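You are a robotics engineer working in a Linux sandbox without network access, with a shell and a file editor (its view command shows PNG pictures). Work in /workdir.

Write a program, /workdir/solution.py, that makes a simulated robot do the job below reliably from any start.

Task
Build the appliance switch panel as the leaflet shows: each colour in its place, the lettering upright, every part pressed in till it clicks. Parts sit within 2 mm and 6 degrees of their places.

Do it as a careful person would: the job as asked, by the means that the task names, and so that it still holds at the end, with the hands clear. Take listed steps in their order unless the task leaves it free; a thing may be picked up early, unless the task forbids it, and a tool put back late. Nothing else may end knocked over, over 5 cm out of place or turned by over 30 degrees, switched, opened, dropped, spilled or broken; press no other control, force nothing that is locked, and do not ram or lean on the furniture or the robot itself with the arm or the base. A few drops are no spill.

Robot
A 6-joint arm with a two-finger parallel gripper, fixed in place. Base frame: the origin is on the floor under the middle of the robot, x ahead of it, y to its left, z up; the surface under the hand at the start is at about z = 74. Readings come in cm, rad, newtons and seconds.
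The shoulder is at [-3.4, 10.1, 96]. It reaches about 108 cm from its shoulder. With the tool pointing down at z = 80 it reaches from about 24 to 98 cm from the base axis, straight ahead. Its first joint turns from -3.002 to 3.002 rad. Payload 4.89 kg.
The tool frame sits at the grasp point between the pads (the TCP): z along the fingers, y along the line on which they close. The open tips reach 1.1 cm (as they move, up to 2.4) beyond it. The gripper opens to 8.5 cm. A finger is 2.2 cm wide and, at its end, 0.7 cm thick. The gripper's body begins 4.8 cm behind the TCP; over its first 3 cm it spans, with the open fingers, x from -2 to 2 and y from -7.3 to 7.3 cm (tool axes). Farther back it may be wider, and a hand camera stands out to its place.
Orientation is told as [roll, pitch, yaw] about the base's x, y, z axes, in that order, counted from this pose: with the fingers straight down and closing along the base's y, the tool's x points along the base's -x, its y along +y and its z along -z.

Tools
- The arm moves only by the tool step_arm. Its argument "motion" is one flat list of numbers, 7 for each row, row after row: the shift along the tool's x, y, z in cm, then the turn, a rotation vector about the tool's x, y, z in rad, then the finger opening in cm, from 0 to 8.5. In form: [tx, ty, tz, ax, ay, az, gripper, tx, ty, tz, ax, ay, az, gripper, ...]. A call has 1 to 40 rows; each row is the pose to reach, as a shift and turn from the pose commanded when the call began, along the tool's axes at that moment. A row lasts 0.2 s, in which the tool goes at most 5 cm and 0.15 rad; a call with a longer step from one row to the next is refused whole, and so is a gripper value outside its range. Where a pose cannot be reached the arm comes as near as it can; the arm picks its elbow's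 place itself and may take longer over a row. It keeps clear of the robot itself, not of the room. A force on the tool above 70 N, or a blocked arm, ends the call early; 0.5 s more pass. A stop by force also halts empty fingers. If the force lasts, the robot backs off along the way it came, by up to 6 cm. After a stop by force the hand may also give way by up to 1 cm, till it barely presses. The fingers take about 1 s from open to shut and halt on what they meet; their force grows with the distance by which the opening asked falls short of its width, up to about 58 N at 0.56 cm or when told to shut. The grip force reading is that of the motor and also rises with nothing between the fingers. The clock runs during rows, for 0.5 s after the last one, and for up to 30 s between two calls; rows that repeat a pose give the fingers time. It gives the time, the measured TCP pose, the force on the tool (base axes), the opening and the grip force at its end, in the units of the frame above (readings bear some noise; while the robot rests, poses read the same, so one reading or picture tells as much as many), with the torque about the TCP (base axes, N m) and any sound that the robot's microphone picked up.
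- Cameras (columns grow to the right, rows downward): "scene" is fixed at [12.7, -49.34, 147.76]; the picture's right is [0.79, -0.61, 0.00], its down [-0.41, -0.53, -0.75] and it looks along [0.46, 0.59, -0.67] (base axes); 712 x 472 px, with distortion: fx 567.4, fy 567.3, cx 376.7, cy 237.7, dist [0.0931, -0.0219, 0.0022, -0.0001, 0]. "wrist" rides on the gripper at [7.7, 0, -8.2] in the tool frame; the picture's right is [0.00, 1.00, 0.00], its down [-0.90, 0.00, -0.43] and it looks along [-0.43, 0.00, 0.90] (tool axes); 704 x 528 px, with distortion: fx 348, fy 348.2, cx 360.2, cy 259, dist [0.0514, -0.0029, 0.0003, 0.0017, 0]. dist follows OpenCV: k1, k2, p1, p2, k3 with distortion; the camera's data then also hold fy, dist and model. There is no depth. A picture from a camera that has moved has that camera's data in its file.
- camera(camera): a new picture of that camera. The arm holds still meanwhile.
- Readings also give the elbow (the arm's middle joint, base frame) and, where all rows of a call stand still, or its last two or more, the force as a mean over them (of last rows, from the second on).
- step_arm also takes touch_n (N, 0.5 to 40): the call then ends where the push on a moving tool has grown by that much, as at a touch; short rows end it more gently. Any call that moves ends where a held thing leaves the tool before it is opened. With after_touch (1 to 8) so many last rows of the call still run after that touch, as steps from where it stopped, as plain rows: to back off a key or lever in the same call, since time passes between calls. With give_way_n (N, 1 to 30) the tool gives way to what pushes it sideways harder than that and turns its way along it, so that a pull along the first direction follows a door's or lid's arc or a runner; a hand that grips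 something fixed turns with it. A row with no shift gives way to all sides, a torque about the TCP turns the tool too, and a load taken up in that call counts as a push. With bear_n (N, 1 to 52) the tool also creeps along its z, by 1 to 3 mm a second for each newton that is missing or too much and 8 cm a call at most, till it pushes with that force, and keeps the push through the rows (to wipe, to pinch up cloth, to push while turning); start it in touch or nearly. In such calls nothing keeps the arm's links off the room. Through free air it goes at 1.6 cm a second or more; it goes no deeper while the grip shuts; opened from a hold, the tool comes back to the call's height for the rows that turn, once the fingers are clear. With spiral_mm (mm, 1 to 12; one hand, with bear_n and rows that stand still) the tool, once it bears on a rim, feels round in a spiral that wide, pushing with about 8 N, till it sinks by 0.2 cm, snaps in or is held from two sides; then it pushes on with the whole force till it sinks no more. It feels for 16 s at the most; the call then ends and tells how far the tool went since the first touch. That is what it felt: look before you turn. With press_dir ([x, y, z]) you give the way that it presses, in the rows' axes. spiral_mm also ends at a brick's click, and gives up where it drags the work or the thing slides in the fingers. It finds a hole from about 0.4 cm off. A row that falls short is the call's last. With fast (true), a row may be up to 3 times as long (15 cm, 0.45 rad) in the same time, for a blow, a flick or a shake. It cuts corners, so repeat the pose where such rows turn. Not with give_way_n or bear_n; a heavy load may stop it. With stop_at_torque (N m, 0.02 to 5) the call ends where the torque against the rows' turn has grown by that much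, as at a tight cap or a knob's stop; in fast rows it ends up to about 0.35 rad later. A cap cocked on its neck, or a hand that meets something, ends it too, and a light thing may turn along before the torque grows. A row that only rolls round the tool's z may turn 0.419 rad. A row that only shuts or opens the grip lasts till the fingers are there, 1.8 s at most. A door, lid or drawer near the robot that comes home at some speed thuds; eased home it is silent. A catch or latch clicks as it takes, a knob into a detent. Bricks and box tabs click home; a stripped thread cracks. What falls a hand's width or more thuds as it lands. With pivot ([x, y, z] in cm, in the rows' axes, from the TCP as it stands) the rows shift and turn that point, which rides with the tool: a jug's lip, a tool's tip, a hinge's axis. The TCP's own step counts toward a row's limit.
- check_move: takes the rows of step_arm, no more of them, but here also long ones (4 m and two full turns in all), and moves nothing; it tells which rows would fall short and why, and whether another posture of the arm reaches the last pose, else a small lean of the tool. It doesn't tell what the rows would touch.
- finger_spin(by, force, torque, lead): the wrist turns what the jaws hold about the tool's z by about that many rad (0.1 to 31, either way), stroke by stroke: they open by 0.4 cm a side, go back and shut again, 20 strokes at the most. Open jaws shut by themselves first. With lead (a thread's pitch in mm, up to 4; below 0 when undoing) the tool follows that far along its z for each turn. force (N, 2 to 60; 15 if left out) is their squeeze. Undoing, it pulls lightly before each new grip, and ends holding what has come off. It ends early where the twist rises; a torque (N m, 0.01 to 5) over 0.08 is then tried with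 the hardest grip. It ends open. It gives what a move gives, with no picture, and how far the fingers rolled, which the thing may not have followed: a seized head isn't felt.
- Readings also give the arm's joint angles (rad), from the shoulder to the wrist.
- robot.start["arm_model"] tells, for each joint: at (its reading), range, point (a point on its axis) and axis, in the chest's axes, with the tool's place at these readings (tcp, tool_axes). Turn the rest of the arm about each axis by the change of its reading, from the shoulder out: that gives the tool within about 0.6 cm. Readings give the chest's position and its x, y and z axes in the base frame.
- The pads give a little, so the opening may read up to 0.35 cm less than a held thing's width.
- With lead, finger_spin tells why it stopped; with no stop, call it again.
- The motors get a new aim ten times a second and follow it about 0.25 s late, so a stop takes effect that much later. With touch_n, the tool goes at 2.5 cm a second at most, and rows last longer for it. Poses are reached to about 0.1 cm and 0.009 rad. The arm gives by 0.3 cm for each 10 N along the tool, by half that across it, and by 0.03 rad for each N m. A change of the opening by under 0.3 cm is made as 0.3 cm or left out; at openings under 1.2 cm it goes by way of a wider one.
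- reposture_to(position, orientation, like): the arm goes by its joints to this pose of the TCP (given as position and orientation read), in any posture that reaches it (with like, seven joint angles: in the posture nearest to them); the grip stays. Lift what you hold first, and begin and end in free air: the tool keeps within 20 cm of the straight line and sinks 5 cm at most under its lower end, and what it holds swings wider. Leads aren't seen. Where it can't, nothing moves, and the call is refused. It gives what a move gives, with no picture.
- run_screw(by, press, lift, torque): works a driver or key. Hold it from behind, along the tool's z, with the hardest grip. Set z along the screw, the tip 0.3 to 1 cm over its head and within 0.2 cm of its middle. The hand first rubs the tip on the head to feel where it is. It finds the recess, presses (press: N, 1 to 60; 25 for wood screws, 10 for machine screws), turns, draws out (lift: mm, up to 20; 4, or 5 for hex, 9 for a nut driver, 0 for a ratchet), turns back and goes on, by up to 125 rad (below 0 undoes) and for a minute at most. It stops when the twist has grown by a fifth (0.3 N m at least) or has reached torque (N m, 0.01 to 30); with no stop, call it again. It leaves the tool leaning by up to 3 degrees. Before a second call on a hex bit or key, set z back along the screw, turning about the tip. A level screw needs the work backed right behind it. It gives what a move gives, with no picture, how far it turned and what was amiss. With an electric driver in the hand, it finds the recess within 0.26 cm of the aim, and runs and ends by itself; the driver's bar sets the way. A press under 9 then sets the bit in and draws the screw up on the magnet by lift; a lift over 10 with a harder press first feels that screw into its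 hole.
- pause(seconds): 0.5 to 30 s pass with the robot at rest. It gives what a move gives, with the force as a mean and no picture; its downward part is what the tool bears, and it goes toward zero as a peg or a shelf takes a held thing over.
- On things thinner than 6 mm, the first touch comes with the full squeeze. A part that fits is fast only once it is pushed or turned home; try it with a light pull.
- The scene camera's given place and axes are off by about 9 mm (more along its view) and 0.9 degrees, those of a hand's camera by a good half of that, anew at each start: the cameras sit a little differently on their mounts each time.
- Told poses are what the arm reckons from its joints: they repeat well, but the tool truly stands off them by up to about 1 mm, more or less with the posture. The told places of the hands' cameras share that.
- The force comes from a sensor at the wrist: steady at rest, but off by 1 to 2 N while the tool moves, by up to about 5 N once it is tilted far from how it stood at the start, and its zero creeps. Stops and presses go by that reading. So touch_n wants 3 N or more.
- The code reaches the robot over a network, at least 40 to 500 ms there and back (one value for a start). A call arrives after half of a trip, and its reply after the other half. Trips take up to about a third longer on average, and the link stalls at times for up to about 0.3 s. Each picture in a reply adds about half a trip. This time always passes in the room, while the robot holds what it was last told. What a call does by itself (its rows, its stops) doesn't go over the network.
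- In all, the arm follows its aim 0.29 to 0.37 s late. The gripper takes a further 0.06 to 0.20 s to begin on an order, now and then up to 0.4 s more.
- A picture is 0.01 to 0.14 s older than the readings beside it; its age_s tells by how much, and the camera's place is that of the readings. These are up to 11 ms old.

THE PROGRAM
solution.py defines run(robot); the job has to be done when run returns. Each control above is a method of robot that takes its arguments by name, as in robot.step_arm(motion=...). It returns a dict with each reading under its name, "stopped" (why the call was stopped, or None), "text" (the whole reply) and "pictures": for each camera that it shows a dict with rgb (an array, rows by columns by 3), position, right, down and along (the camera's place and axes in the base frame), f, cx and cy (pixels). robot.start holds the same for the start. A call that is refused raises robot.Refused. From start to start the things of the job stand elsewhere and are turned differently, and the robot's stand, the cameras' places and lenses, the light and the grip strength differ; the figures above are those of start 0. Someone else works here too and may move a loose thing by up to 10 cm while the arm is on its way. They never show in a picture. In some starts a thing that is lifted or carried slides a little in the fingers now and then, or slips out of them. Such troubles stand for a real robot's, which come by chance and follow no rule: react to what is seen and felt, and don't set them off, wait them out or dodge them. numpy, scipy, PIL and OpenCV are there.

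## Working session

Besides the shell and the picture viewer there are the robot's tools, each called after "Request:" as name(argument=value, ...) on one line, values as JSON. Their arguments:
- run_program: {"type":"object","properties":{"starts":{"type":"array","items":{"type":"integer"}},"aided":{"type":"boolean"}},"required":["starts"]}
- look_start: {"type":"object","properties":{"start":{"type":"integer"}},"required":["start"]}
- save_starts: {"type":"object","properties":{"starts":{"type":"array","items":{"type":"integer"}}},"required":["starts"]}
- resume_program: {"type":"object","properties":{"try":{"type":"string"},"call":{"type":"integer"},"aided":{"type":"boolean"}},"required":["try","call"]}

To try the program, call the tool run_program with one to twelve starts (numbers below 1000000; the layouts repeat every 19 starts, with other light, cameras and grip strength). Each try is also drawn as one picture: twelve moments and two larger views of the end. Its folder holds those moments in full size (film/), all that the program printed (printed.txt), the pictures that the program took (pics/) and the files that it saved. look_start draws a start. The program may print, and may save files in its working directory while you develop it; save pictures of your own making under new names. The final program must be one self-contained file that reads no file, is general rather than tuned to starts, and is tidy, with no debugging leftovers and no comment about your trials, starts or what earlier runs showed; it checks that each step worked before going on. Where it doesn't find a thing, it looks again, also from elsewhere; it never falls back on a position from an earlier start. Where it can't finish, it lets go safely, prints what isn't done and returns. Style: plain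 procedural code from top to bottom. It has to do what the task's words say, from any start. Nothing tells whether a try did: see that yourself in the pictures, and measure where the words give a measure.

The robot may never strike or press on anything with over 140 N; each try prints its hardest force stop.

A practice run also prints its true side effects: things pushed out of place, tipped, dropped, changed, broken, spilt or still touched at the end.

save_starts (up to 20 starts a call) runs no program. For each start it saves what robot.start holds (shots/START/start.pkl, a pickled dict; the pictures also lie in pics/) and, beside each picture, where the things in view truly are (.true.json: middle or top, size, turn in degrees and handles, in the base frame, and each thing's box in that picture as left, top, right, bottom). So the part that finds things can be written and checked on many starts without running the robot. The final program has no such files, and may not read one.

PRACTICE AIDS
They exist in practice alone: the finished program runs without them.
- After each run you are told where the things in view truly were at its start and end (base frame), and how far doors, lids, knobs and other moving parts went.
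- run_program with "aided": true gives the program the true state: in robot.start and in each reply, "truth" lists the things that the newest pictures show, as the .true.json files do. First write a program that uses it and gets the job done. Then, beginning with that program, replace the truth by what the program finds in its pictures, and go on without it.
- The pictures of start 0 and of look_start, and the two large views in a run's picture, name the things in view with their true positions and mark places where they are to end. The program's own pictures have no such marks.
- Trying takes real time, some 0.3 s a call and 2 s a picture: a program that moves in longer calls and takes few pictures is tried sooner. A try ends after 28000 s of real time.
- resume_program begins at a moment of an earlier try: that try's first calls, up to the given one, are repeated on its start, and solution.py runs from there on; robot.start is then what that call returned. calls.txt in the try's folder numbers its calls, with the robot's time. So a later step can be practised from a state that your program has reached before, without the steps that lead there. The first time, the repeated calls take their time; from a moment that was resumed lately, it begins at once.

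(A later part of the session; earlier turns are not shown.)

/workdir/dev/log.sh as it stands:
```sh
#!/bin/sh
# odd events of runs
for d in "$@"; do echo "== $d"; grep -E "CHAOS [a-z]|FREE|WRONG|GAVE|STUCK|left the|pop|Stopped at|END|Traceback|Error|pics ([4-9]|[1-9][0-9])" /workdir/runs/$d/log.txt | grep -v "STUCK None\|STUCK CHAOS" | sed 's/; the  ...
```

```bash
cd /workdir; cat src/g_look.py src/h_handle.py
```

```text
# ---------------------------------------------------------------- keeping track of the table

def place(thing):
    return apply(thing["pose"], middle(SHAPES[thing["name"]]))


def apart(a, b):
    return norm((a - b)[..., :2])


def without(view, things, margin=1):
    return block_out(view, [piece for thing in things for piece in outlines(thing["name"], thing["pose"])], margin)


def take_view():
    view = make_view(state["robot"].camera(camera="wrist")["pictures"]["wrist"], state["reply"]["width"])
    if state["cast"] is None:
        state["cast"] = colour_cast(view)
    return {**view, "evidence": colour_evidence(view)}


def view_pose(point, distance, yaw, pitch):
    """The tool pose from which the hand camera faces a point."""
    camera = pose(point, rot(Z * yaw) @ rot(Y * pitch * DEG) @ DOWN @ state["mount"][:3, :3])
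    return camera @ pose(-Z * distance) @ inv(state["mount"])


def look_at(point, distance, turn=0.0):
    """A view of a point from about that far, with the hand turned about so much from facing outward."""
    blocks = obstacles()
    for farther, aside, pitch in lattice([0, 4, 9], [turn, 0, 0.8, -0.8], [10, 0, -10, -20]):
        T = view_pose(point, distance + farther, 0.8 * bearing(point) + aside, pitch)
        gap, height = clearance(T, 8.5, blocks)
        if gap > 2 and height > 5:
            travel(T, 8.5)
            return take_view()
    raise Stuck("no place to look from")


def find_box():
    """Finds the box, and from several views of it the camera's true place on the hand."""
    for x, y, z in ((48, 5, 112), (52, -12, 110), (52, 22, 110), (60, 5, 110)):
        state.update(skew=np.zeros(6), cast=None, fixed=[])
        travel(pose((x, y, z), rot(Y * 10 * DEG) @ DOWN), 8.5)
        view = take_view()
        box = search_flat([view], BOX, np.array([x + 14, y, TABLE + 1.5]), 35)
        seen = best_shift(view, BOX, box, 1.2, np.arange(-2, 2.1))
        if fit_pose([view], BOX, seen, [0.5, 0.5, 0.5, 0.02, 0.02, 0.03])[1] < 0.52:
            continue
        state["fixed"], views = [{"name": "box", "pose": box}], []
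        for yaw, pitch, distance in ((0, 0, 27), (90, 0, 19), (150, 8, 24), (0, 28, 21), (-90, 0, 19), (-45, -20, 22)):
            T = view_pose(box[:3, 3] + 3 * Z, distance, yaw * DEG, pitch)
            if joints_for(T) is not None:
                travel(T)
                views.append(take_view())
        state["box"], match = calibrate(views, box)
        if match > 0.7:
            state["fixed"] = [{"name": "box", "pose": state["box"]}]
            return
    raise Stuck("the box was not found")


def forget(thing):
    state["loose"] = [other for other in state["loose"] if other is not thing]


def named(name, things):
    return [thing for thing in things if thing["name"] == name]


def note_plate(views, name, centre, span):
    """Looks for the frame or the cover and enters it in the map; at first sight, also its stand."""
    others = [thing for thing in state["fixed"] if thing["name"] != "stand"]
    others += [thing for thing in state["loose"] if thing["name"] in PLATES and thing["name"] != name]
    plate = find_plate([without(view, others) for view in views], name, centre, span)
    if plate["match"] < 0.6 or plate["sight"] < 0.3:
        return []
    state["loose"] = [thing for thing in state["loose"] if thing["name"] != name] + [plate]
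    if plate["pose"][2, 3] > TABLE + 0.6 and all(stand["of"] != name for stand in named("stand", state["fixed"])):
        state["fixed"].append({"name": "stand", "of": name, "pose": pose([*place(plate)[:2], TABLE], state["box"][:3, :3])})
    return [plate]


def name_pale_modules():
    """The dimmer and the fan module differ only in that the dimmer's head is lighter."""
    pale = sorted((thing for thing in state["loose"] if "lights" in thing), key=lambda thing: -np.mean(thing["lights"]))
    lights = [np.mean(thing["lights"]) for thing in pale]
    if len(pale) == 2 and lights[0] > lights[1] + 0.2:
        state["mid light"] = np.mean(lights)
    for thing in pale:
        lighter = thing is pale[0] and (len(pale) > 1 or lights[0] > state["mid light"])
        thing["name"] = "dimmer" if lighter and not named("dimmer", state["fixed"]) else "fan"


def lamp_contrast(view, T):
    """Positive if a rocker's white lamp is at the +x end, negative if it is at the other."""
    patch = lattice(np.linspace(0.55, 0.75, 3), np.linspace(-0.35, 0.35, 9), [1.4])
    ends = [sample(view["image"], pixels(view, apply(T, patch * [end, 1, 1]))).min(-1) for end in (1, -1)]
    return np.percentile(ends[0], 30) - np.percentile(ends[1], 30)


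def bore_shows(view, T):
    """Whether the upper face of a standing knob has a dark hole in it."""
    ring = np.array([rot(Z * angle) @ X for angle in np.arange(0, 360, 30) * DEG])
    inner, outer = (sample(view["evidence"]["light"], pixels(view, apply(T, ring * size + 1.4 * Z))) for size in (0.17, 0.65))
    return np.median(inner) < np.median(outer) - 0.25


def upright(thing):
    return thing["pose"][2, 2] > 0.9


def tell_ends(view, part, twins=()):
    """Settles which way round a part lies whose ends have the same outline: by a mark, else as it lay before."""
    name, T = part["name"], part["pose"]
    if name == "knob":
        over = pose(1.4 * Z, rot(X * np.pi))
        if abs(T[2, 2]) > 0.8:
            T = T if T[2, 2] > 0 else T @ over
            part["pose"] = T @ over if bore_shows(view, T) else T
        elif any(T[:3, 2] @ twin["pose"][:3, 2] < -0.5 for twin in twins):
            part["pose"] = T @ over
    elif upright(part):
        if lamp_contrast(view, T) < 0 if name in ROCKERS else any(T[:3, 0] @ twin["pose"][:3, 0] < 0 for twin in twins):
            part["pose"] = spun(T, np.pi)


def note_small_parts(view, centre, reach, close=False):
    """Enters the parts that a view shows in the map; a close view also strikes out what has gone."""
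    view = without(view, state["fixed"] + [thing for thing in state["loose"] if thing["name"] in PLATES])
    found = small_parts(view, centre, reach)
    earlier = [thing for thing in state["loose"] if thing["name"] in SMALL]
    for part in found:
        twins = [old for old in earlier if apart(place(old), place(part)) < 1.8]
        earlier = [old for old in earlier if not any(old is twin for twin in twins)]
        if twins and part["sight"] < min(0.8, twins[0]["sight"]):
            continue
        for twin in twins:
            forget(twin)
            if "lights" in part:
                part["lights"] += twin.get("lights", [])
        tell_ends(view, part, twins)
        state["loose"].append(part)
    for old in earlier:
        if close and apart(place(old), centre) < reach - 2 and share_in_sight(view, old["name"], old["pose"]) > 0.85:
            forget(old)
    name_pale_modules()
    return found


def note(name, view, centre, close):
    """Enters in the map what a view shows of the named part and, if that is small, of its neighbours."""
    if name in PLATES:
        return note_plate([view], name, centre, 12 if close else 20)
    return note_small_parts(view, centre, 11 if close else 22, close)


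def unexplained(view, name):
    """The view with little weight on colours that known things account for, and with a map of how
    thickly the named part's colours still lie."""
    known = {colour: np.zeros(view["free"].shape, np.uint8) for colour in COLOURS}
    for thing in state["fixed"] + state["loose"]:
        for body, corners in zip(SHAPES[thing["name"]]["solids"], outlines(thing["name"], thing["pose"])):
            for colour in ALIKE.get(body["colour"], [body["colour"]]):
                paint(known[colour], pixels(view, corners))
    view = without(view, [thing for thing in state["fixed"] if thing["name"] == "leaflet"])
    evidence = dict(view["evidence"])
    for colour, mask in known.items():
        evidence[colour] = np.where(cv2.dilate(mask, np.ones((7, 7))), np.minimum(evidence[colour], 0.8), evidence[colour])
    own = np.max([evidence[colour] for colour in {TINTS[name], SHAPES[name]["solids"][0]["colour"]}], 0)
    blur = 0.4 * radius(SHAPES[name]) * view["f"] / (view["eye"][2, 3] - TABLE)
    density = cv2.GaussianBlur(((own > 1) & view["free"]).astype(np.float32), (0, 0), blur)
    return {**view, "evidence": evidence, "density": density}


def densest(views, centre, span):
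    """The point near centre at which the views' density maps agree best."""
    steps = np.arange(-span, span + 0.1, 0.4)
    points = lattice(steps + centre[0], steps + centre[1], TABLE + np.arange(0.7, 9, 0.4))
    grid = points.reshape(len(steps), -1, 3)
    return points[np.prod([sample(view["density"], pixels(view, grid)) + 0.02 for view in views], 0).argmax()]


def odd_spots(views, name):
    """Places where the views show the named part's colours and nothing known is, the plainest first."""
    options, spots = [], []
    for view in views:
        density = unexplained(view, name)["density"]
        for column, row in peaks(density):
            high, low = (on_level(view, [(column, row)], TABLE + height)[0] for height in (6, 1.5))
            options.append((density[row, column], high if np.abs(high - state["box"][:3, 3])[:2].max() < 7.5 else low))
    for _, spot in sorted(options, key=lambda option: -option[0]):
        if in_reach(spot) and all(apart(spot, other) > 2 + radius(SHAPES[name]) / 2 for other in spots):
            spots.append(spot)
    return spots


def find_astray(name, spots):
    """Looks at each spot from three sides for a part that does not lie flat on the table."""
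    size = radius(SHAPES[name])
    others = [thing for thing in state["fixed"] + state["loose"] if thing["name"] in SMALL]
    for spot in spots:
        views = []
        for turn in (-1.3, 1.3, 0):
            with suppress(Stuck):
                views.append(unexplained(look_at(spot, 20 + size, turn), name))
        if len(views) < 2:
            continue
        part = search_freely(views, name, spot if name in PLATES else densest(views, spot, 3), 1.5 + 0.6 * size)
        if name in PLATES:
            real = part["match"] > 0.72
        else:
            real = part["match"] > 0.58 and all(norm(place(part) - place(thing)) > 1 for thing in others)
            tell_ends(views[-1], part)
        if real:
            state["loose"].append(part)
            return part
    return None


def survey():
    """Looks over the whole table around the box, each time from other places; returns the views."""
    count, state["surveys"] = state["surveys"], state["surveys"] + 1
    offset = np.array([[0, 0, 0], [4, 10, 0], [-6, -10, 0]])[count % 3]
    box, views, points = state["box"][:3, 3], [], []
    for x, y in ((-16, -36), (-16, -12), (-16, 12), (-16, 36), (13, 36), (13, 12), (13, -12), (13, -36)):
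        point = box + offset + [x, y, 0]
        with suppress(Stuck):
            views.append(look_at(point, 34, 0.35 * count - 0.3 * bearing(point)))
            points.append(point)
    if not views:
        raise Stuck("the table cannot be seen")
    if not named("leaflet", state["fixed"]):
        state["fixed"].append({"name": "leaflet", "pose": search_flat(views, LEAFLET_FOOT, box, 40, (-24, 25))})
    for name in reversed(PLATES):
        if not named(name, state["fixed"]):
            note_plate(views, name, box, 50)
    for view, point in zip(views, points):
        note_small_parts(view, point, 26)
    return views


def confirm(guess, turn):
    """Looks at a mapped part from close by; returns it as it now lies, or None if it is not there."""
    name, centre = guess["name"], place(guess)
    known = named(name, state["loose"])
    note(name, look_at(centre, 27 if name in PLATES else 20, turn), centre, close=True)
    forget(guess)
    for part in named(name, state["loose"]):
        if all(part is not old for old in known) and apart(place(part), centre) < 5:
            if part["sight"] > 0.7 and (name in SMALL or part["pose"][2, 2] > np.cos(3 * DEG)):
                return part
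            forget(part)
            return find_astray(name, [place(part)])
    return None


def locate(name):
    """A loose part of that name, freshly seen from close by."""
    state["wanted"] = name
    for attempt in range(12):
        known, turn = named(name, state["loose"]), (0, 0, 0.9, -0.9)[attempt % 4]
        if known:
            guess = min(known, key=lambda thing: apart(place(thing), state["tool"][:3, 3]) + 100 * (thing["sight"] < 0.8))
            part = confirm(guess, turn)
            if part:
                return part
            if len(named(name, state["loose"])) >= len(known):
                continue
            views, last_seen = [look_at(place(guess), 34, turn + 0.5)], [place(guess)]
            if attempt < 3:
                note(name, views[0], place(guess), close=False)
        elif state["surveys"] < 3:
            views, last_seen = survey(), []
        else:
            break
        if len(named(name, state["loose"])) < max(1, len(known)):
            part = find_astray(name, odd_spots(views, name)[:4 - len(last_seen)] + last_seen)
            if part:
                return part
    raise Stuck("it was not found")


# ---------------------------------------------------------------- picking and placing

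def grip_pose(tips, closing, approach, width):
    """The tool pose with the fingertips about a point, closed to that width."""
    return pose(tips - approach * finger_reach(width), np.c_[np.cross(closing, approach), closing, approach])


def poses_alike(part):
    """The part's pose, and for a round part others that look the same."""
    if part["name"] not in ROUND:
        return [part["pose"]]
    if abs(part["pose"][2, 2]) > 0.9:
        return [spun(part["pose"], angle) for angle in np.arange(0, 180, 20) * DEG]
    return [spun(part["pose"], np.arctan2(-part["pose"][2, 0], part["pose"][2, 1]))]


def fitting_grips(part):
    """Grips from straight above an upright part, with which it can be put in its place."""
    hold = FITTING[part["name"]]
    for T in poses_alike(part):
        for side, aside in lattice([1, -1], [0, -1.5, -3] if part["name"] in PLATES else [0]):
            tool = T @ grip_pose(hold["tips"] + aside * Y, side * X, -Z, hold["width"])
            yield {"tool": tool, "part": T, "width": hold["width"], "cost": abs(aside)}


def widest(name, axis):
    """A part's width along one of its axes, and the middle of the place where it is that wide."""
    corners = SHAPES[name]["corners"]
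    along = corners @ axis
    ends = [corners[np.abs(along - end) < 0.015] for end in (along.min(), along.max())]
    return np.ptp(along), np.mean([(end.min(0) + end.max(0)) / 2 for end in ends], 0)


def leaning_grip(name, T, closing, lean, turn):
    """A grip across one of the part's level axes that leans about that axis, after which the part
    can be set down turned by so much about it. The fingertips stay off the table both times."""
    width, centre = widest(name, closing)
    up = unit(T[2, :3] - closing * (T[2, :3] @ closing))
    approach = rot(closing * lean) @ -up
    tips = centre + 0.45 * approach
    for above in (up, rot(-closing * turn) @ up):
        lowest = tips @ above - 1.1 * abs(np.cross(closing, approach) @ above)
        tips = tips + above * max(0, (SHAPES[name]["corners"] @ above).min() + 0.25 - lowest)
    rest = resting(SHAPES[name], rot(-closing * turn) @ up)
    return {"tool": T @ grip_pose(tips, closing, approach, width), "part": T, "width": width, "rest": rest}


def level_axes(T, axes, slope):
    return [side * axis for axis in axes for side in (1, -1) if abs(T[2, :3] @ axis) < slope]


def turning_grips(part):
    """Grips that lean toward the part's top, so that up to a quarter turn brings the top further up.
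    A low part, which leaves the hand less room to lean, is let go a little short of that."""
    name = part["name"]
    short = 0 if name in MODULES else 10 * DEG
    for T in poses_alike(part):
        for closing in level_axes(T, (X, Y), 0.3):
            tilt = np.arctan2(closing @ np.cross(Z, T[2, :3]), T[2, 2])
            for way in (1, -1) if abs(tilt) > 160 * DEG else (np.sign(tilt),):
                turn = way * min(abs(tilt), np.pi / 2)
                for share in (0.33, 0.4, 0.48, 0.56, 0.63):
                    grip = leaning_grip(name, T, closing, -turn * share, turn)
                    rest = standing(SHAPES[name], grip["rest"][:3, :3] @ rot(-closing * way * short))
                    balls = hand_balls(grip["width"])[-7:]
                    room = min((apply(tool, balls[:, :3])[:, 2] - balls[:, 3]).min()
                               for tool in (rest @ inv(T) @ grip["tool"], shifted(grip["tool"], -Z * TABLE)))
                    if room > 0.7:
                        yield {**grip, "rest": rest, "cost": -0.3 * min(room, 2)}


def shifting_grips(part):
    """Grips with which a part can be lifted just as it lies. Those that are off its middle, shallow
    or askew serve where it is hemmed in."""
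    for T in poses_alike(part):
        for closing in level_axes(T, (X, Y, Z), 0.62):
            for degrees in (0, 15, -15, 30, -30):
                grip = leaning_grip(part["name"], T, closing, degrees * DEG, 0)
                cost = abs(degrees) / 50 + 0.5 * abs(closing[2]) + 2 * abs(T[2, :3] @ closing)
                yield {**grip, "cost": cost}
                tips = pose(Z * finger_reach(grip["width"]))
                for aside, askew in ((0, 0), (0.7, 0), (-0.7, 0), (0, 10 * DEG), (0, -10 * DEG)):
                    tool = grip["tool"] @ tips @ pose((aside, 0, -0.3), rot(X * askew)) @ inv(tips)
                    yield {**grip, "tool": tool, "cost": cost + 1 + abs(aside) + 4 * abs(askew)}


def swing(A, B):
    return norm(lean_and_yaw(A) - lean_and_yaw(B))


def best_grip(part, grips):
    """The grip, of those given, that leaves the hand most room; None if none leaves enough."""
    blocks, options = obstacles(but=part), []
    for grip in grips:
        if joints_for(shifted(grip["tool"], 5 * Z)) is None:
            continue
        for play, cost in ((1.4, 0), (0.9, 0.6)):
            gap, height = clearance(grip["tool"], grip["width"] + play, blocks)
            if gap > (0.05 if part["name"] in PLATES else 0.25) and height > 0:
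                cost += grip["cost"] - min(gap, 1.2) + 0.05 * swing(grip["tool"], state["aim"])
                options.append((cost, {**grip, "opening": grip["width"] + play, "gap": gap}))
    return min(options, key=lambda option: option[0])[1] if options else None


def next_grip(part):
    """The grip that gets on with the job: for fitting if the part is upright, else for turning it."""
    return best_grip(part, fitting_grips(part) if upright(part) else turning_grips(part))


def feel_down(target, force=5, fine=0.3, last=1.2, up=Z):
    """Straight down to a pose, in fine steps for the last part; False if something is touched on the way."""
    true_up()
    rows = between(state["aim"], shifted(target, up * np.clip(state["aim"][2, 3] - target[2, 3], 0, last)), 0.5)
    return move(*rows, *between(rows[-1], target, fine), target, touch_n=force)


def pick(part, grip):
    """Takes hold of a part and lifts it. One that is to be fitted is first viewed between the fingers."""
    tool, model = grip["tool"], SHAPES[part["name"]]
    up = unit(Z - tool[:3, 1] * tool[2, 1])
    travel(shifted(tool, 5 * up), grip["opening"])
    if not feel_down(tool, up=up):
        if state["tool"][2, 3] > tool[2, 3] + 0.25:
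            raise Stuck("the fingers met something")
        go(shifted(state["aim"], 0.15 * Z))
    go(state["aim"], opening=0)
    if abs(state["reply"]["width"] - grip["width"] + 0.04) > (0.3 if "rest" in grip else 0.18):
        raise Stuck("the fingers did not close on it")
    held = {**part, "pose": inv(tool) @ grip["part"]}
    held["pose"][[0, 2], 3] = (inv(state["tool"]) @ grip["part"])[[0, 2], 3]
    if "rest" not in grip:
        view = take_view()
        held["pose"][0, 3] = fit_in_hand(view, model, held["pose"], [0.1, 0.08, 0.02, 0.003, 0.003, 0.01])[0][0, 3]
        held["look"] = as_seen(view, model, view["tool"] @ held["pose"])
    forget(part)
    state["held"] = held
    rise(4)
    check_hold(grip["width"])


def check_hold(width):
    if state["reply"]["width"] < width - 0.5:
        raise Stuck("it slipped out of the fingers")


def release(play):
    """Opens the fingers by so much and lifts the hand clear; returns the part as it was left."""
    held, state["held"] = state["held"], None
    part = held and {**held, "pose": state["tool"] @ held["pose"]}
    go(state["aim"], opening=state["reply"]["width"] + play)
    rise(5)
    return part


def landing(rest, shunned):
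    """A tool pose that sets the held part on a free spot of the table, lying as in rest."""
    held, blocks, here = state["held"], obstacles(), state["tool"][:3, 3]
    box = state["box"][:3, 3] * [1, 1, 0] + Z * TABLE
    spots = box + lattice(np.arange(-27, 16, 3), np.arange(-42, 43, 3), [0])
    room = distances(spots + 0.5 * Z, blocks) - radius(SHAPES[held["name"]])
    reach = apart(spots, state["arm"]["points"][0])
    crossing = (apart(np.linspace(here, spots, 12), box) < 11).mean(0)
    costs = apart(spots, here) + 100 * crossing + 6 * np.maximum(0, 5 - room) + 2 * np.maximum(0, reach - 68)
    for spot in shunned:
        room[apart(spots, spot) < 8] = 0
    usable = (room > 2) & (reach > 36) & (reach < 80)
    for spot in spots[usable][np.argsort(costs[usable])]:
        tools = [spun(pose(spot), yaw) @ rest @ inv(held["pose"]) for yaw in np.arange(0, 360, 20) * DEG]
        for tool in sorted(tools, key=lambda tool: swing(tool, state["aim"])):
            if clearance(tool, state["reply"]["width"] + 1.4, blocks)[0] < 1.5 or joints_for(shifted(tool, 7 * Z)) is None:
                continue
            grip = next_grip({**held, "pose": tool @ held["pose"]})
            if grip and grip["gap"] > 1:
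                return tool
    raise Stuck("no free spot to set it down")


def put_down(rest):
    """Sets the held part down on a free spot of the table."""
    shunned, width = [], state["reply"]["width"]
    while len(shunned) < 4:
        tool = landing(rest, shunned)
        travel(shifted(tool, 4.5 * Z))
        check_hold(width)
        feel_down(shifted(tool, -0.3 * Z), force=4, fine=0.2)
        check_hold(width)
        if state["tool"][2, 3] < tool[2, 3] + 0.8:
            break
        shunned.append(tool[:3, 3])
        rise(4)
    state["loose"].append(release(1.4))


def make_room(part):
    """Moves a part that cannot be gripped as needed to a better spot, or else one of its neighbours."""
    near = [thing for thing in state["loose"] if thing["name"] in SMALL
            and apart(place(thing), place(part)) < radius(SHAPES[part["name"]]) + 6]
    for thing in sorted(near, key=lambda thing: apart(place(thing), place(part))):
        grip = best_grip(thing, shifting_grips(thing))
        if grip:
            pick(thing, grip)
            return put_down(grip["rest"])
    raise Stuck("the fingers cannot get at it")


def fetch(name, home):
    """Gets a part of that name into the hand, held for fitting, unless it already lies in its seat."""
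    for _ in range(7):
        part = locate(name)
        grip = next_grip(part)
        if grip is None:
            if upright(part) and apart(place(part), apply(state["box"], home)) < 0.5:
                return
            make_room(part)
            continue
        pick(part, grip)
        if upright(part):
            return
        put_down(grip["rest"])
    raise Stuck("it could not be set upright")
```

```bash
cd /workdir; cat src/i_seat.py; cat dev/chaos.py dev/chaos2.py; cat dev/env.py; W=200 dev/log.sh 020_start2 020_start11
```

```text
# ---------------------------------------------------------------- fitting parts

def panel_shape():
    """The box with all that is fitted in it so far, as one shape."""
    solids = list(BOX["solids"])
    for thing in fitted():
        home = np.array(thing["home"])
        for body in SHAPES[thing["name"]]["solids"]:
            edges, planes = body["edges"].copy(), body["planes"].copy()
            edges[:, :2] += home
            planes[:, 3] += planes[:, :3] @ home
            solids.append({**body, "corners": body["corners"] + home, "edges": edges, "planes": planes})
    return shape(solids, 0.4)


def find_held(view):
    """The held part's pose in the tool frame and its match. It may have slid or swung between the pads."""
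    model, expected = state["held"]["look"], state["held"]["pose"]
    options = [fit_in_hand(view, model, expected, [0.08, 0.01, 0.06, 0.002, 0.01, 0.003])]
    for degrees in (0, 8, -8, 18, -18) if options[0][1] < 0.75 else ():
        T = view["tool"] @ nudged(expected, np.r_[0, 0, 0, Y * degrees * DEG])
        T = inv(view["tool"]) @ best_shift(view, model, T, 0.9, (-0.5, 0, 0.5))
        T[1, 3] = expected[1, 3]
        T, match = fit_in_hand(view, model, T, [0.3, 0.01, 0.3, 0.002, 0.08, 0.003])
        options.append((T, match - 0.15))
    return max(options, key=lambda option: option[1])


def line_up(home, panel):
    """Hovers over the part's place and works out, from part and panel in one picture, the tool pose
    that takes it home."""
    held = state["held"]
    name, box, width = held["name"], state["box"], state["reply"]["width"]
    turns = (0,) if name in MODULES + PLATES else (0, np.pi)
    turn = min(turns, key=lambda turn: swing(spun(box @ pose(home), turn) @ inv(held["pose"]), state["aim"]))
    goal = spun(box @ pose(home), turn) @ inv(held["pose"])
    travel(shifted(goal, Z * FITTING[name]["hover"]))
    for _ in range(3):
        check_hold(width)
        view = take_view()
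        held["pose"], match = find_held(view)
        view = block_out(view, outlines(name, view["tool"] @ held["pose"]), 3)
        box, panel_match = fit_pose([view], panel, state["box"], [0.12, 0.12, 0.08, 0.002, 0.002, 0.005])
        if match < 0.35 or panel_match < 0.35:
            raise Stuck("part and panel could not be made out together")
        earlier, goal = goal, spun(box @ pose(home), turn) @ inv(held["pose"])
        if norm(lean_and_yaw(goal)[:2]) > 8 * DEG or abs(apply(held["pose"], FITTING[name]["tips"])[2] - finger_reach(width)) > 0.35:
            raise Stuck("it has slid in the fingers")
        change = difference(goal, earlier)
        if norm(change[:3]) < 0.4 and norm(change[3:]) < 3 * DEG:
            break
        go(*[shifted(goal, Z * FITTING[name]["hover"])] * 2, touch_n=6)
    return goal


def push(lowest, limit):
    """Pushes down in small steps till a click, till the force reaches the limit, or till the tool has
    sunk to the lowest height; then eases off."""
    for _ in range(12):
        if state["clicked"] or state["reply"]["wrist_force"][2] > limit or state["tool"][2, 3] < lowest:
            break
        if not move(shifted(state["aim"], -0.35 * Z), step=0.18):
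            break
    move(raised(state["aim"], state["tool"][2, 3]), step=0.5)


def press_home(name, home):
    """Presses on a part with the shut fingertips. If it hangs on its seat's rim, rubs it round till it drops in."""
    goal = state["box"] @ pose(home) @ grip_pose(SHAPES[name]["corners"][:, 2].max() * Z, Y, -Z, 0)
    inside = goal[2, 3] + FITTING[name]["inside"]
    travel(shifted(goal, 4 * Z), 0)
    feel_down(shifted(goal, -0.2 * Z), fine=0.2, last=FITTING[name]["rim"] + 0.6)
    for sizes in (np.linspace(0.05, 0.2, 24), np.linspace(0.2, 0.35, 36)):
        if state["tool"][2, 3] > inside:
            centre = pose([*goal[:2, 3], state["aim"][2, 3]], goal[:3, :3])
            circles = [shifted(centre, rot(Z * 30 * DEG * i) @ X * size) for i, size in enumerate(sizes)]
            move(*circles, centre, centre, bear_n=4)
    if state["tool"][2, 3] < inside:
        push(goal[2, 3] - 0.3, 52)
    rise(4)


def insert(home, panel):
    """Puts the held part into its seat, pushes it in as far as the grip allows and lets go."""
    name = state["held"]["name"]
    rim, inside = FITTING[name]["rim"], FITTING[name]["inside"]
    if name == "cover":  # the fingers in its windows come down on the rockers, so it is let go there
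        inside = rim + 0.25
    for attempt in range(3):
        goal = line_up(home, panel)
        feel_down(shifted(goal, -0.1 * Z), force=7, fine=0.15, last=rim + 0.45)
        check_hold(FITTING[name]["width"])
        height = state["tool"][2, 3] - goal[2, 3]
        if height < inside:
            break
        if attempt and height < rim + 0.3:
            move(state["aim"], state["aim"], bear_n=22, spiral_mm=3)
            if state["clicked"] or state["tool"][2, 3] - goal[2, 3] < inside:
                break
        rise(1.5)
    else:
        raise Stuck("it does not go into its seat")
    if name != "cover":
        push(goal[2, 3] - 0.12, 38)
    state["loose"].append(release(0.7))


def fitted():
    return [thing for thing in state["fixed"] if "home" in thing]


def refasten():
    """A push on a knob can pop the frame out of its seat. While a pop has not been answered by a click,
    presses on the uppermost plate and on the latest part."""
    plate = [thing for thing in fitted() if thing["name"] in PLATES][-1:]
    for thing in plate + fitted()[-1:] + plate:
        if state["latched"] < len(fitted()):
            state["clicked"] = False
            press_home(thing["name"], thing["home"])


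def recover():
    """After a step that failed: sets down what is held, or notes where it fell, and lifts the hand."""
    held = state["held"]
    state["aim"] = state["tool"]
    if held and state["reply"]["width"] > 0.8:
        rise(3)
        put_down(resting(SHAPES[held["name"]], (state["tool"] @ held["pose"])[2, :3]))
    elif held:
        state["held"] = None
        spot = state["tool"][:3, 3] * [1, 1, 0] + Z * (TABLE + 1)
        state["loose"].append({**held, "pose": pose(spot), "sight": 1})
        rise(3)
    else:
        release(1.2 if state["opening"] == 0 else 0)


def fit_part(name, home):
    """Fetches one part and presses it into its place till it clicks, with fresh tries after mishaps."""
    panel, state["surveys"] = panel_shape(), 0
    for attempt in range(1, TRIES + 1):
        try:
            if attempt > 1:
                recover()
            fetch(name, home)
            state["clicked"] = False
            if state["held"]:
                insert(home, panel)
            if not state["clicked"]:
                press_home(name, home)
            if not state["clicked"]:
                raise Stuck("it did not click")
            break
        except (Stuck, state["robot"].Refused):
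            if attempt == TRIES:
                raise
    seated = {"name": name, "pose": state["box"] @ pose(home), "home": home}
    state["loose"] = [thing for thing in state["loose"] if apart(place(thing), place(seated)) > 2]
    state["fixed"].append(seated)


def withdraw():
    """Lets go of whatever is still held and takes the hand up, clear of the work."""
    with suppress(Stuck, state["robot"].Refused):
        recover()
    with suppress(Stuck, state["robot"].Refused):
        if state["held"]:
            feel_down(pose([*state["tool"][:2, 3], TABLE], state["tool"][:3, :3]))
            release(1.4)
        travel(pose((48, state["tool"][1, 3] / 2, TABLE + 28), DOWN), 8.5)


def run(robot):
    tool, picture = reported_pose(robot.start), robot.start["pictures"]["wrist"]
    camera = pose(picture["position"], np.c_[picture["right"], picture["down"], picture["along"]])
    state.update(robot=robot, reply=robot.start, tool=tool, aim=tool, opening=8.5, clicked=False, latched=0, held=None,
                 mount=inv(tool) @ camera, fixed=[], loose=[], surveys=0, wanted=None)
    state["mid light"] = 0.36
    read_arm_model(robot.start)
    steps = list(STEPS)
    try:
        find_box()
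        survey()
        while steps:
            fit_part(*steps[0])
            steps.pop(0)
            with suppress(Stuck, robot.Refused):
                refasten()
    except (Stuck, robot.Refused) as error:
        print(f"Stopped at the {steps[0][0]}: {error}. Not fitted: {', '.join(name for name, _ in steps)}.")
    if state["latched"] < len(fitted()):
        print("A part was heard to pop out of its seat and has not clicked in again.")
    withdraw()


# ======== chaos: drops parts on purpose
_C = dict(armed=False, rng=None, count=0)
def _drop(rows, k):
    origin, motion, w = state['aim'], [], state['reply']['width']
    for i, row in enumerate(rows[:k + 2]):
        local = inv(origin) @ row
        motion += [*local[:3, 3], *rotvec(local[:3, :3]), state['opening'] if i < k else min(8.5, w + 1.2)]
    reply = state['robot'].step_arm(motion=[float(v) for v in motion])
    state.update(reply=reply, tool=reported_pose(reply), aim=reported_pose(reply))
    _C['armed'] = False
    move(state['aim'], opening=0)
    state['reply'] = {**state['reply'], 'stopped': 'CHAOS'}
@_wrap('move')
def _(f, *targets, **k):
    h = state['held']
    if _C['armed'] and h and 'look' in h and len(targets) > 2 and 'touch_n' not in k and apart(targets[-1][:3, 3], state['box'][:3, 3]) < 6:
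        rows = []
        for t in targets: rows += between(rows[-1] if rows else state['aim'], t, 4.0)
        near = [i for i, r in enumerate(rows[:38]) if apart(r[:3, 3], state['box'][:3, 3]) < _C['radius'] + 6 * (h['name'] in PLATES)]
        far = [i for i in near if apart(rows[i][:3, 3], targets[-1][:3, 3]) > 1.5] + near[-1:]
        if far:
            _drop(rows, max(0, _C['rng'].choice(far) - 1)); _C['count'] += 1
            _p(' CHAOS', h['name'], _rel(state['tool'])); _C['after'](h); return False
    return f(*targets, **k)
@_wrap('fit_part')
def _(f, name, home):
    if _C['rng'] is None:
        seed = SALT + int(abs(state['robot'].start['position'][0] * 100 + state['robot'].start['pictures']['wrist']['f'] * 10))
        _C.update(rng=np.random.default_rng(seed), after=lambda h: None, fails=0)
    _C['armed'] = _C['rng'].random() < (0.22 if name in MODULES else 0.55); _C['radius'] = _C['rng'].choice([7, 12, 25])
    try: f(name, home)
    except Stuck as e:
        _p('GAVE UP', name, e); _C['fails'] += 1
        if name in PLATES or _C['fails'] > 1: raise
        recover(); _C['armed'] = False
        state['loose'] = [t for t in state['loose'] if t['name'] != name or name in ROUND]
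import sys,time,glob; sys.path.insert(0,'/workdir/dev')
for f in sorted(glob.glob('/workdir/src/[a-z]_*.py')): exec(compile(open(f).read(),f,'exec'))
from dl import *; from mont import mont
np.set_printoptions(precision=3,suppress=True,linewidth=170)
def overlay(view,items,s=2,box=None,col=(255,0,255),dim=False):
    im=cv2.resize(np.ascontiguousarray(view['rgb'][...,::-1]),None,fx=s,fy=s,interpolation=cv2.INTER_CUBIC); A=[]
    if dim:
        m=cv2.resize(view['free'].astype('u1'),im.shape[1::-1])==0; im[m]=im[m]*0.6+np.array([80,40,0])
    for sh,T in items:
        _E,uv,n=visible_edges(view,sh,inv(view['eye'])@T); A.append(uv)
        for u in uv: cv2.circle(im,tuple((((u+.5)*s-.5)*16).astype(int)),10,col,-1,cv2.LINE_AA,4)
    if box:
        A=np.vstack(A); m=((A.min(0)+A.max(0))/2*s).astype(float) if len(A) else (0,0)
        im=cv2.getRectSubPix(im,box,tuple(m))
    return im
NAMES={'cable grommet':'grommet','earth terminal block':'earth block','neutral terminal block':'neutral block','grid frame':'frame','cover plate':'cover','fuse carrier':'carrier','control knob':'knob'}
def truth_pose(t):
    n=NAMES.get(t['name'],t['name'].split()[0]); c=np.array(t['centre'],float); y=t['yaw']*DEG
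    if n not in SHAPES: return None
    z=SHAPES[n]['corners'][:,2]
    if 'module' in t['name']: R=rot(Z*y)@rot(Y*-87.5*DEG)@rot(Z*90*DEG); c[2]=75.24
    else: R=rot(Z*(y+90*DEG)); c[2]=74+z.max()/2+(1.2 if n in('frame','cover') else 0)
    return n,pose(c-R[:,2]*(z.min()+z.max())/2,R)
def truths(d):
    out=[]
    for tr in [d['start']['truth']]+[s[3] for s in d['shots']]:
        for t in tr:
            r=truth_pose(t)
            if r and not any(r[0]==n and norm(r[1][:3,3]-T[:3,3])<1 for n,T in out): out.append(r)
    return out
CAL=pickle.load(open('/workdir/dev/cal.pkl','rb'))
def use(k):
    d=load(k); state.update(mount=d['mount'],skew=CAL[k][0],box=CAL[k][1]); return d
def ortho(v,T,half,s=40,z=0,grid=True):
    hx,hy=half if np.ndim(half) else (half,half)
    a=np.arange(-hx,hx,1/s); b=np.arange(-hy,hy,1/s); P=lattice(-a,-b,[z]).reshape(len(a),len(b),3)
    im=np.ascontiguousarray(sample(v['rgb'],pixels(v,apply(T,P)))[...,::-1])
    if grid:
        for i in range(-int(hx),int(hx)+1):
            for j in range(-int(hy),int(hy)+1): cv2.circle(im,(int((hy-j)*s),int((hx-i)*s)),2 if i%5==0 and j%5==0 else 1,(255,0,255),-1)
    return im
def dump(run,n):
    f=glob.glob(f'/workdir/runs/{run}/d{n:03d}_*.pkl')[0]; d=pickle.load(open(f,'rb')); state.update(d['state']); state['reply']={'width':d['width']}
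    d['view']['rgb']=cv2.imdecode(d['view']['rgb'],1); v=make_view(d['view'],d['width']); v['evidence']=colour_evidence(v); return v
def crop(v,p,size=110,s=4,items=(),gamma=1):
    v={**v,'rgb':(255*(v['rgb']/255.)**gamma).astype('u1')}
    im=overlay(v,items,s); u=(pixels(v,np.array(p,float))+.5)*s-.5
    return cv2.getRectSubPix(im,(size*s,size*s),tuple(u))
_dump0=dump
def dump(run,n):
    v=_dump0(run,n); state.setdefault('wanted',None); state.setdefault('mid light',0.36)
    for t in state['fixed']:
        if t['name']=='stand': t.setdefault('of','frame' if t['pose'][1,3]>state['box'][1,3] else 'cover')
    return v
== 020_start2
[112 p20] CHAOS grommet [-1.98 -2.43 7.14]
[136 p25] FREE grommet at [-2. 2.5 1.8] tilt 120 match 0.55 ('err', ([-0.03, 0.14, 0.07]), 0)
[151 p28] FREE grommet at [-2. -2.6 2.4] tilt 152 match 0.75 ('err', ([-0.07, 0.05, -0.06]), 152)
[151 p28] locate grommet [-1.76 -2.15 3.29] tilt 152 match 0.75 pics 8 
[179 p29] locate grommet [-18.23 -26.94 -0. ] tilt 0 match 0.54 pics 1 WRONG [-0.2 -0. -0. ] 180
[186 p29] STUCK the fingers did not close on it ['fit_part', 'fetch', 'pick']
[192 p30] locate grommet [-18.31 -26.95 -0. ] tilt 0 match 0.49 pics 1 WRONG [-0.2 0.1 -0. ] 180
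[200 p30] STUCK the fingers did not close on it ['fit_part', 'fetch', 'pick']
[206 p31] locate grommet [-18.26 -26.98 -0. ] tilt 0 match 0.63 pics 1 WRONG [-0.1 0.1 -0. ] 180
[214 p31] STUCK the fingers did not close on it ['fit_part', 'fetch', 'pick']
[219 p32] locate grommet [-18.33 -27. -0. ] tilt 0 match 0.61 pics 1 WRONG [-0.2 0. -0. ] 180
[227 p32] STUCK the fingers did not close on it ['fit_part', 'fetch', 'pick']
[233 p33] locate grommet [-18.32 -26.94 -0. ] tilt 0 match 0.50 pics 1 WRONG [-0.2 -0. -0. ] 180
[279 p37] STUCK it does not go into its seat ['insert']
[294 p38] locate grommet [-18.06 -27.3 -0. ] tilt 0 match 0.55 pics 1 WRONG [-0.1 0. -0. ] 180
[302 p38] STUCK the fingers did not close on it ['fit_part', 'fetch', 'pick']
[333 p40] locate grommet [-18.19 -28.03 0. ] tilt 0 match 0.55 pics 1 WRONG [-0.2 0.1 -0.2] 62
[380 p42] STUCK it did not click ['run', 'fit_part']
[380 p42] GAVE UP grommet it did not click
[432 p47] CHAOS neutral block [ 3.15 -2.78 7.15]
[456 p52] FREE neutral block at [ 2.9 -2.8 2.3] tilt 108 match 0.73 ('err', ([-0.18, 0.02, -0.03]), 62)
[456 p52] locate neutral block [ 2.22 -2.81 2.55] tilt 108 match 0.73 pics 5 WRONG [-0.2 0. -0. ] 62
[505 p57] FREE neutral block at [ 2.9 -2.8 2.4] tilt 108 match 0.77 ('err', ([-0.18, 0. , 0.02]), 62)
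[505 p57] locate neutral block [ 2.22 -2.81 2.6 ] tilt 108 match 0.77 pics 5 WRONG [-0.2 0. 0. ] 62
[505 p57] STUCK the fingers cannot get at it ['fetch', 'make_room']
[529 p62] FREE neutral block at [ 2.9 -2.8 2.4] tilt 108 match 0.76 ('err', ([-0.19, 0.02, 0.02]), 62)
[529 p62] locate neutral block [ 2.21 -2.82 2.6 ] tilt 108 match 0.76 pics 5 WRONG [-0.2 0. 0. ] 62
[529 p62] STUCK the fingers cannot get at it ['fetch', 'make_room']
[554 p67] FREE neutral block at [ 2.9 -2.8 2.3] tilt 108 match 0.78 ('err', ([-0.18, 0. , -0.03]), 62)
[554 p67] locate neutral block [ 2.22 -2.83 2.55] tilt 108 match 0.78 pics 5 WRONG [-0.2 0. -0. ] 62
[554 p67] STUCK the fingers cannot get at it ['fetch', 'make_room']
[578 p72] FREE neutral block at [ 2.9 -2.8 2.4] tilt 107 match 0.77 ('err', ([-0.18, 0.02, 0.01]), 62)
[578 p72] locate neutral block [ 2.22 -2.81 2.57] tilt 107 match 0.77 pics 5 WRONG [-0.2 0. 0. ] 62
[578 p72] STUCK the fingers cannot get at it ['fetch', 'make_room']
[602 p77] FREE neutral block at [ 2.9 -2.8 2.3] tilt 108 match 0.73 ('err', ([-0.17, -0.01, -0.1 ]), 62)
[602 p77] locate neutral block [ 2.24 -2.83 2.48] tilt 108 match 0.73 pics 5 WRONG [-0.2 -0. -0.1] 62
[602 p77] STUCK the fingers cannot get at it ['fetch', 'make_room']
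[627 p82] FREE neutral block at [ 2.9 -2.8 2.4] tilt 69 match 0.81 ('err', ([-0.14, 0.02, -0.01]), 62)
[627 p82] locate neutral block [ 3.59 -2.8 2.1 ] tilt 69 match 0.81 pics 5 
[627 p82] STUCK the fingers cannot get at it ['fetch', 'make_room']
[651 p87] FREE neutral block at [ 2.9 -2.8 2.3] tilt 108 match 0.73 ('err', ([-0.18, 0.01, -0.05]), 62)
[651 p87] locate neutral block [ 2.22 -2.81 2.52] tilt 108 match 0.73 pics 5 WRONG [-0.2 0. -0.1] 62
[651 p87] STUCK the fingers cannot get at it ['fetch', 'make_room']
[651 p87] GAVE UP neutral block the fingers cannot get at it
[658 p87] END calls 217 real 560 cpu 76 1, the hardest at 358 N
== 020_start11
[114 p20] CHAOS grommet [-0.59 1.07 11.18]
[139 p25] FREE grommet at [0.5 3.7 2.5] tilt 34 match 0.64 ('err', ([ 0.14, -0.03, -0.3 ]), 62)
[139 p25] locate grommet [1.06 3.62 1.63] tilt 34 match 0.64 pics 5 WRONG [ 0.1 -0. -0.3] 62
[139 p25] STUCK the fingers cannot get at it ['fetch', 'make_room']
[165 p30] FREE grommet at [0.4 3.7 2.2] tilt 5 match 0.59 ('err', ([-0. , -0.02, -0.58]), 62)
[165 p30] locate grommet [0.44 3.7 1.18] tilt 5 match 0.59 pics 5 WRONG [-0. -0. -0.6] 62
[215 p32] STUCK it did not click ['run', 'fit_part']
[240 p37] FREE grommet at [-4.4 4.8 8.2] tilt 84 match 0.35 ('err', ([-2.35, 2.38, 6.42]), 0)
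[256 p40] FREE grommet at [4. 5.6 3.3] tilt 97 match 0.46 ('err', ([6.05, 3.27, 1.5 ]), 0)
[271 p43] FREE grommet at [-1.9 -2.4 2.1] tilt 36 match 0.85 ('err', ([ 0. , 0. , -0.09]), 35)
[271 p43] locate grommet [-1.32 -2.4 1.26] tilt 36 match 0.85 pics 11 
[340 p48] CHAOS earth block [ 9.41 3.49 11.03]
[360 p50] STUCK the fingers did not close on it ['fit_part', 'fetch', 'make_room', 'pick']
[491 p59] CHAOS neutral block [ 9.63 14.43 11.13]
[616 p68] CHAOS frame [-0.36 11.25 9.57]
[638 p73] FREE frame at [-0.7 19. 1.1] tilt 6 match 0.86 ('err', ([ 0.03, 0.01, -0.08]), 6)
[638 p73] locate frame [-0.7 19.02 0.69] tilt 6 match 0.86 pics 5 
[709 p76] STUCK it slipped out of the fingers ['fit_part', 'fetch', 'pick', 'check_hold']
[710 p76] move None stopped in row 1: the held thing left the tool F [0.6, 1.0, 4.2] w 0.39 [-15.49 -15.84 6.66]
[710 p76] STUCK stopped in row 1: the held thing left the tool ['fit_part', 'recover', 'rise', 'go']
[780 p81] STUCK it has slid in the fingers ['fit_part', 'insert', 'line_up']
[874 p88] STUCK it has slid in the fingers ['fit_part', 'insert', 'line_up']
[880 p88] move None stopped in row 5: the held thing left the tool F [0.1, -0.6, 1.0] w 0.0 [-14.95 27.01 7.52]
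[880 p88] STUCK it slipped out of the fingers ['fit_part', 'recover', 'put_down', 'check_hold']
[1221 p110] CHAOS microwave [-3.1 -1.11 13.04]
[1246 p115] FREE microwave at [-3.2 -1.1 6.7] tilt 6 match 0.81 ('err', ([ 0.03, 0. , -0.05]), 6)
[1246 p115] locate microwave [-3.21 -1.09 7.02] tilt 6 match 0.81 pics 5 
[1363 p123] CHAOS cover [ 1.92 -3.21 11.78]
[1388 p128] FREE cover at [ 5.1 -10.6 4.6] tilt 26 match 0.87 ('err', ([ 0. , 0.11, -0.12]), 26)
[1388 p128] locate cover [ 5.09 -10.44 4.2 ] tilt 26 match 0.87 pics 5 
[1434 p133] FREE cover at [ 5.1 -10.6 4.6] tilt 27 match 0.89 ('err', ([-0.01, 0.1 , -0.1 ]), 26)
[1434 p133] locate cover [ 5.07 -10.45 4.22] tilt 27 match 0.89 pics 5 
[1479 p138] FREE cover at [ 5.1 -10.6 4.5] tilt 26 match 0.88 ('err', ([-0.01, 0.13, -0.13]), 26)
[1479 p138] locate cover [ 5.08 -10.42 4.18] tilt 26 match 0.88 pics 5 
[1525 p143] FREE cover at [ 5.1 -10.6 4.6] tilt 27 match 0.85 ('err', ([-0.01, 0.09, -0.1 ]), 26)
[1525 p143] locate cover [ 5.08 -10.45 4.22] tilt 27 match 0.85 pics 5 
[1571 p148] FREE cover at [ 5.1 -10.6 4.6] tilt 26 match 0.88 ('err', ([-0.01, 0.11, -0.11]), 26)
[1571 p148] locate cover [ 5.07 -10.44 4.21] tilt 26 match 0.88 pics 5 
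[1571 p148] STUCK the fingers cannot get at it ['fetch', 'make_room']
[1598 p153] FREE cover at [ 5.1 -10.6 4.5] tilt 26 match 0.86 ('err', ([-0.01, 0.1 , -0.14]), 26)
[1598 p153] locate cover [ 5.08 -10.45 4.18] tilt 26 match 0.86 pics 5 
[1598 p153] STUCK the fingers cannot get at it ['fetch', 'make_room']
[1624 p158] FREE cover at [ 5.1 -10.6 4.6] tilt 26 match 0.87 ('err', ([-0. , 0.11, -0.1 ]), 26)
[1624 p158] locate cover [ 5.08 -10.44 4.22] tilt 26 match 0.87 pics 5 
[1624 p158] STUCK the fingers cannot get at it ['fetch', 'make_room']
[1650 p163] FREE cover at [ 5.1 -10.6 4.6] tilt 26 match 0.88 ('err', ([-0.01, 0.12, -0.12]), 26)
[1650 p163] locate cover [ 5.07 -10.43 4.19] tilt 26 match 0.88 pics 5 
[1650 p163] STUCK the fingers cannot get at it ['fetch', 'make_room']
[1676 p168] FREE cover at [ 5.1 -10.6 4.6] tilt 26 match 0.89 ('err', ([-0.01, 0.12, -0.11]), 26)
[1676 p168] locate cover [ 5.07 -10.43 4.2 ] tilt 26 match 0.89 pics 5 
[1676 p168] STUCK the fingers cannot get at it ['fetch', 'make_room']
[1702 p173] FREE cover at [ 5.1 -10.6 4.6] tilt 26 match 0.86 ('err', ([-0.01, 0.11, -0.1 ]), 26)
[1702 p173] locate cover [ 5.08 -10.44 4.21] tilt 26 match 0.86 pics 5 
[1702 p173] STUCK the fingers cannot get at it ['fetch', 'make_room']
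[1729 p178] FREE cover at [ 5.1 -10.6 4.6] tilt 26 match 0.86 ('err', ([-0.02, 0.11, -0.12]), 26)
[1729 p178] locate cover [ 5.07 -10.44 4.2 ] tilt 26 match 0.86 pics 5 
[1729 p178] STUCK the fingers cannot get at it ['fetch', 'make_room']
[1729 p178] GAVE UP cover the fingers cannot get at it
[1738 p178] END calls 590 real 1392 cpu 136 1, the hardest at 178 N
```

```bash
cd /workdir; grep -n -B6 -A4 "move.*\(force\|N\b\)" runs/020_start2/log.txt | grep -n -i -B8 -A4 "358\|force" | cut -c1-260 | head -60; echo ------; grep -n -B8 -A4 -i "178 N\|force on" runs/020_start11/log.txt | cut -c1-260 | head -50; ls runs/020_start2 | head; 
```

```text
1-62-[345 p42]   held [-0.01 -0.   -0.   -0.    0.02 -0.  ] match 0.78 (48, 78) [(array([ 0.03, -0.01, -0.18]), 116.0, 62)]
2-63-[345 p42]   panel [0.01 0.01 0.01] lean [ -0.1   0.  -89.8]
3-64-[348 p42]    touch [-0.03  0.02  0.49  0.23 -0.01  0.06] F [0.0, -0.5, 1.2]
4-65-[356 p42]   push [((0.51),[0.0,-0.5,1.2]),((0.51),8.7),((0.5),19.0),((0.48),26.7),((0.43),36.3),((0.35),42.7),((0.37),1.9)] NOCLICK [-0.03  0.04] [-1.6, 1.4, 1.9]
5-66-[366 p42]    touch [ 0.06 -0.03  0.98  0.12 -0.   -0.12] F [-0.2, 0.1, 0.8]
6-67-[372 p42]     move None None F [0.3, -0.6, 2.9] w 0.0 [-2.   -2.35  5.82]
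7:68:[379 p42]     move None stopped in row 36: the force on the tool passed its limit at 358 N (the readings are from after the stop); the commanded pose is now the measured one F [-0.3, -0.5, 1.3] w 0.0 [-2.28 -2.69  6.  ]
8-69-[380 p42]  STUCK it did not click ['run', 'fit_part']
9-70-[380 p42] GAVE UP grommet it did not click
10-71-[380 p42]  RECOVER held None 0.0 [-2.23 -2.68  9.83]
11-72-[383 p42] STEP earth block
------
19-[165 p30]   FREE grommet at [0.4 3.7 2.2] tilt 5 match 0.59 ('err', array([-0.  , -0.02, -0.58]), 62)
20-[165 p30]  locate grommet [0.44 3.7  1.18] tilt 5 match 0.59 sight 1.00 [] pics 5 WRONG [-0.  -0.  -0.6] 62
21-[177 p31]  pick grommet [-3. -4. 53.] w 2.55/2.50 open 3.9 False
22-[179 p32]   held [-0.01  0.   -0.   -0.    0.02 -0.  ] match 0.52 (24, 82) [(array([-0.01, -0.01, -0.57]), -80.0, 56)]
23-[179 p32]   panel [-0.02  0.    0.04] lean [-0.  -0.  90.1]
24-[191 p32]   push [((0.16),[0.0,-2.5,3.1]),((0.14),11.7),((0.14),20.4),((0.14),28.0),((0.14),36.1),((0.13),45.0),((0.17),1.8)] NOCLICK [ 0.01 -0.01] [0.3, -2.4, 1.8]
25-[201 p32]    touch [-0.05  0.02  1.01 -0.   -0.05  0.3 ] F [0.1, -0.1, 0.8]
26-[207 p32]     move None None F [0.1, 0.1, 2.7] w 0.0 [-1.98 -2.4   5.79]
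27:[214 p32]     move None stopped in row 31: the force on the tool passed its limit at 178 N (the readings are from after the stop); the commanded pose is now the measured one F [-0.8, 0.6, 1.6] w 0.0 [-2.11 -2.04  5.8 ]
28-[215 p32]  STUCK it did not click ['run', 'fit_part']
29-[215 p32]  RECOVER held None 0.0 [-2.12 -2.03  9.78]
30-[240 p37]   FREE grommet at [-4.4  4.8  8.2] tilt 84 match 0.35 ('err', array([-2.35,  2.38,  6.42]), 0)
31-[256 p40]   FREE grommet at [4.  5.6 3.3] tilt 97 match 0.46 ('err', array([6.05, 3.27, 1.5 ]), 0)
--
264-[1702 p173]  locate cover [  5.08 -10.44   4.21] tilt 26 match 0.86 sight 1.00 [] pics 5 
265-[1702 p173]  STUCK the fingers cannot get at it ['run', 'fit_part', 'fetch', 'make_room']
266-[1702 p173]  RECOVER held None 8.52 [  1.92 -14.61  21.62]
267-[1729 p178]   FREE cover at [  5.1 -10.6   4.6] tilt 26 match 0.86 ('err', array([-0.02,  0.11, -0.12]), 26)
268-[1729 p178]  locate cover [  5.07 -10.44   4.2 ] tilt 26 match 0.86 sight 1.00 [] pics 5 
269-[1729 p178]  STUCK the fingers cannot get at it ['run', 'fit_part', 'fetch', 'make_room']
270-[1729 p178] GAVE UP cover the fingers cannot get at it
271-[1729 p178]  RECOVER held None 8.52 [  1.82 -14.51  21.68]
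272:[1738 p178] END calls 590 real 1392 cpu 136 1, the hardest at 178 N
calls.txt
d008_view.pkl
d009_view.pkl
d010_view.pkl
d011_view.pkl
d012_view.pkl
d013_view.pkl
d014_view.pkl
d015_view.pkl
d016_view.pkl
```

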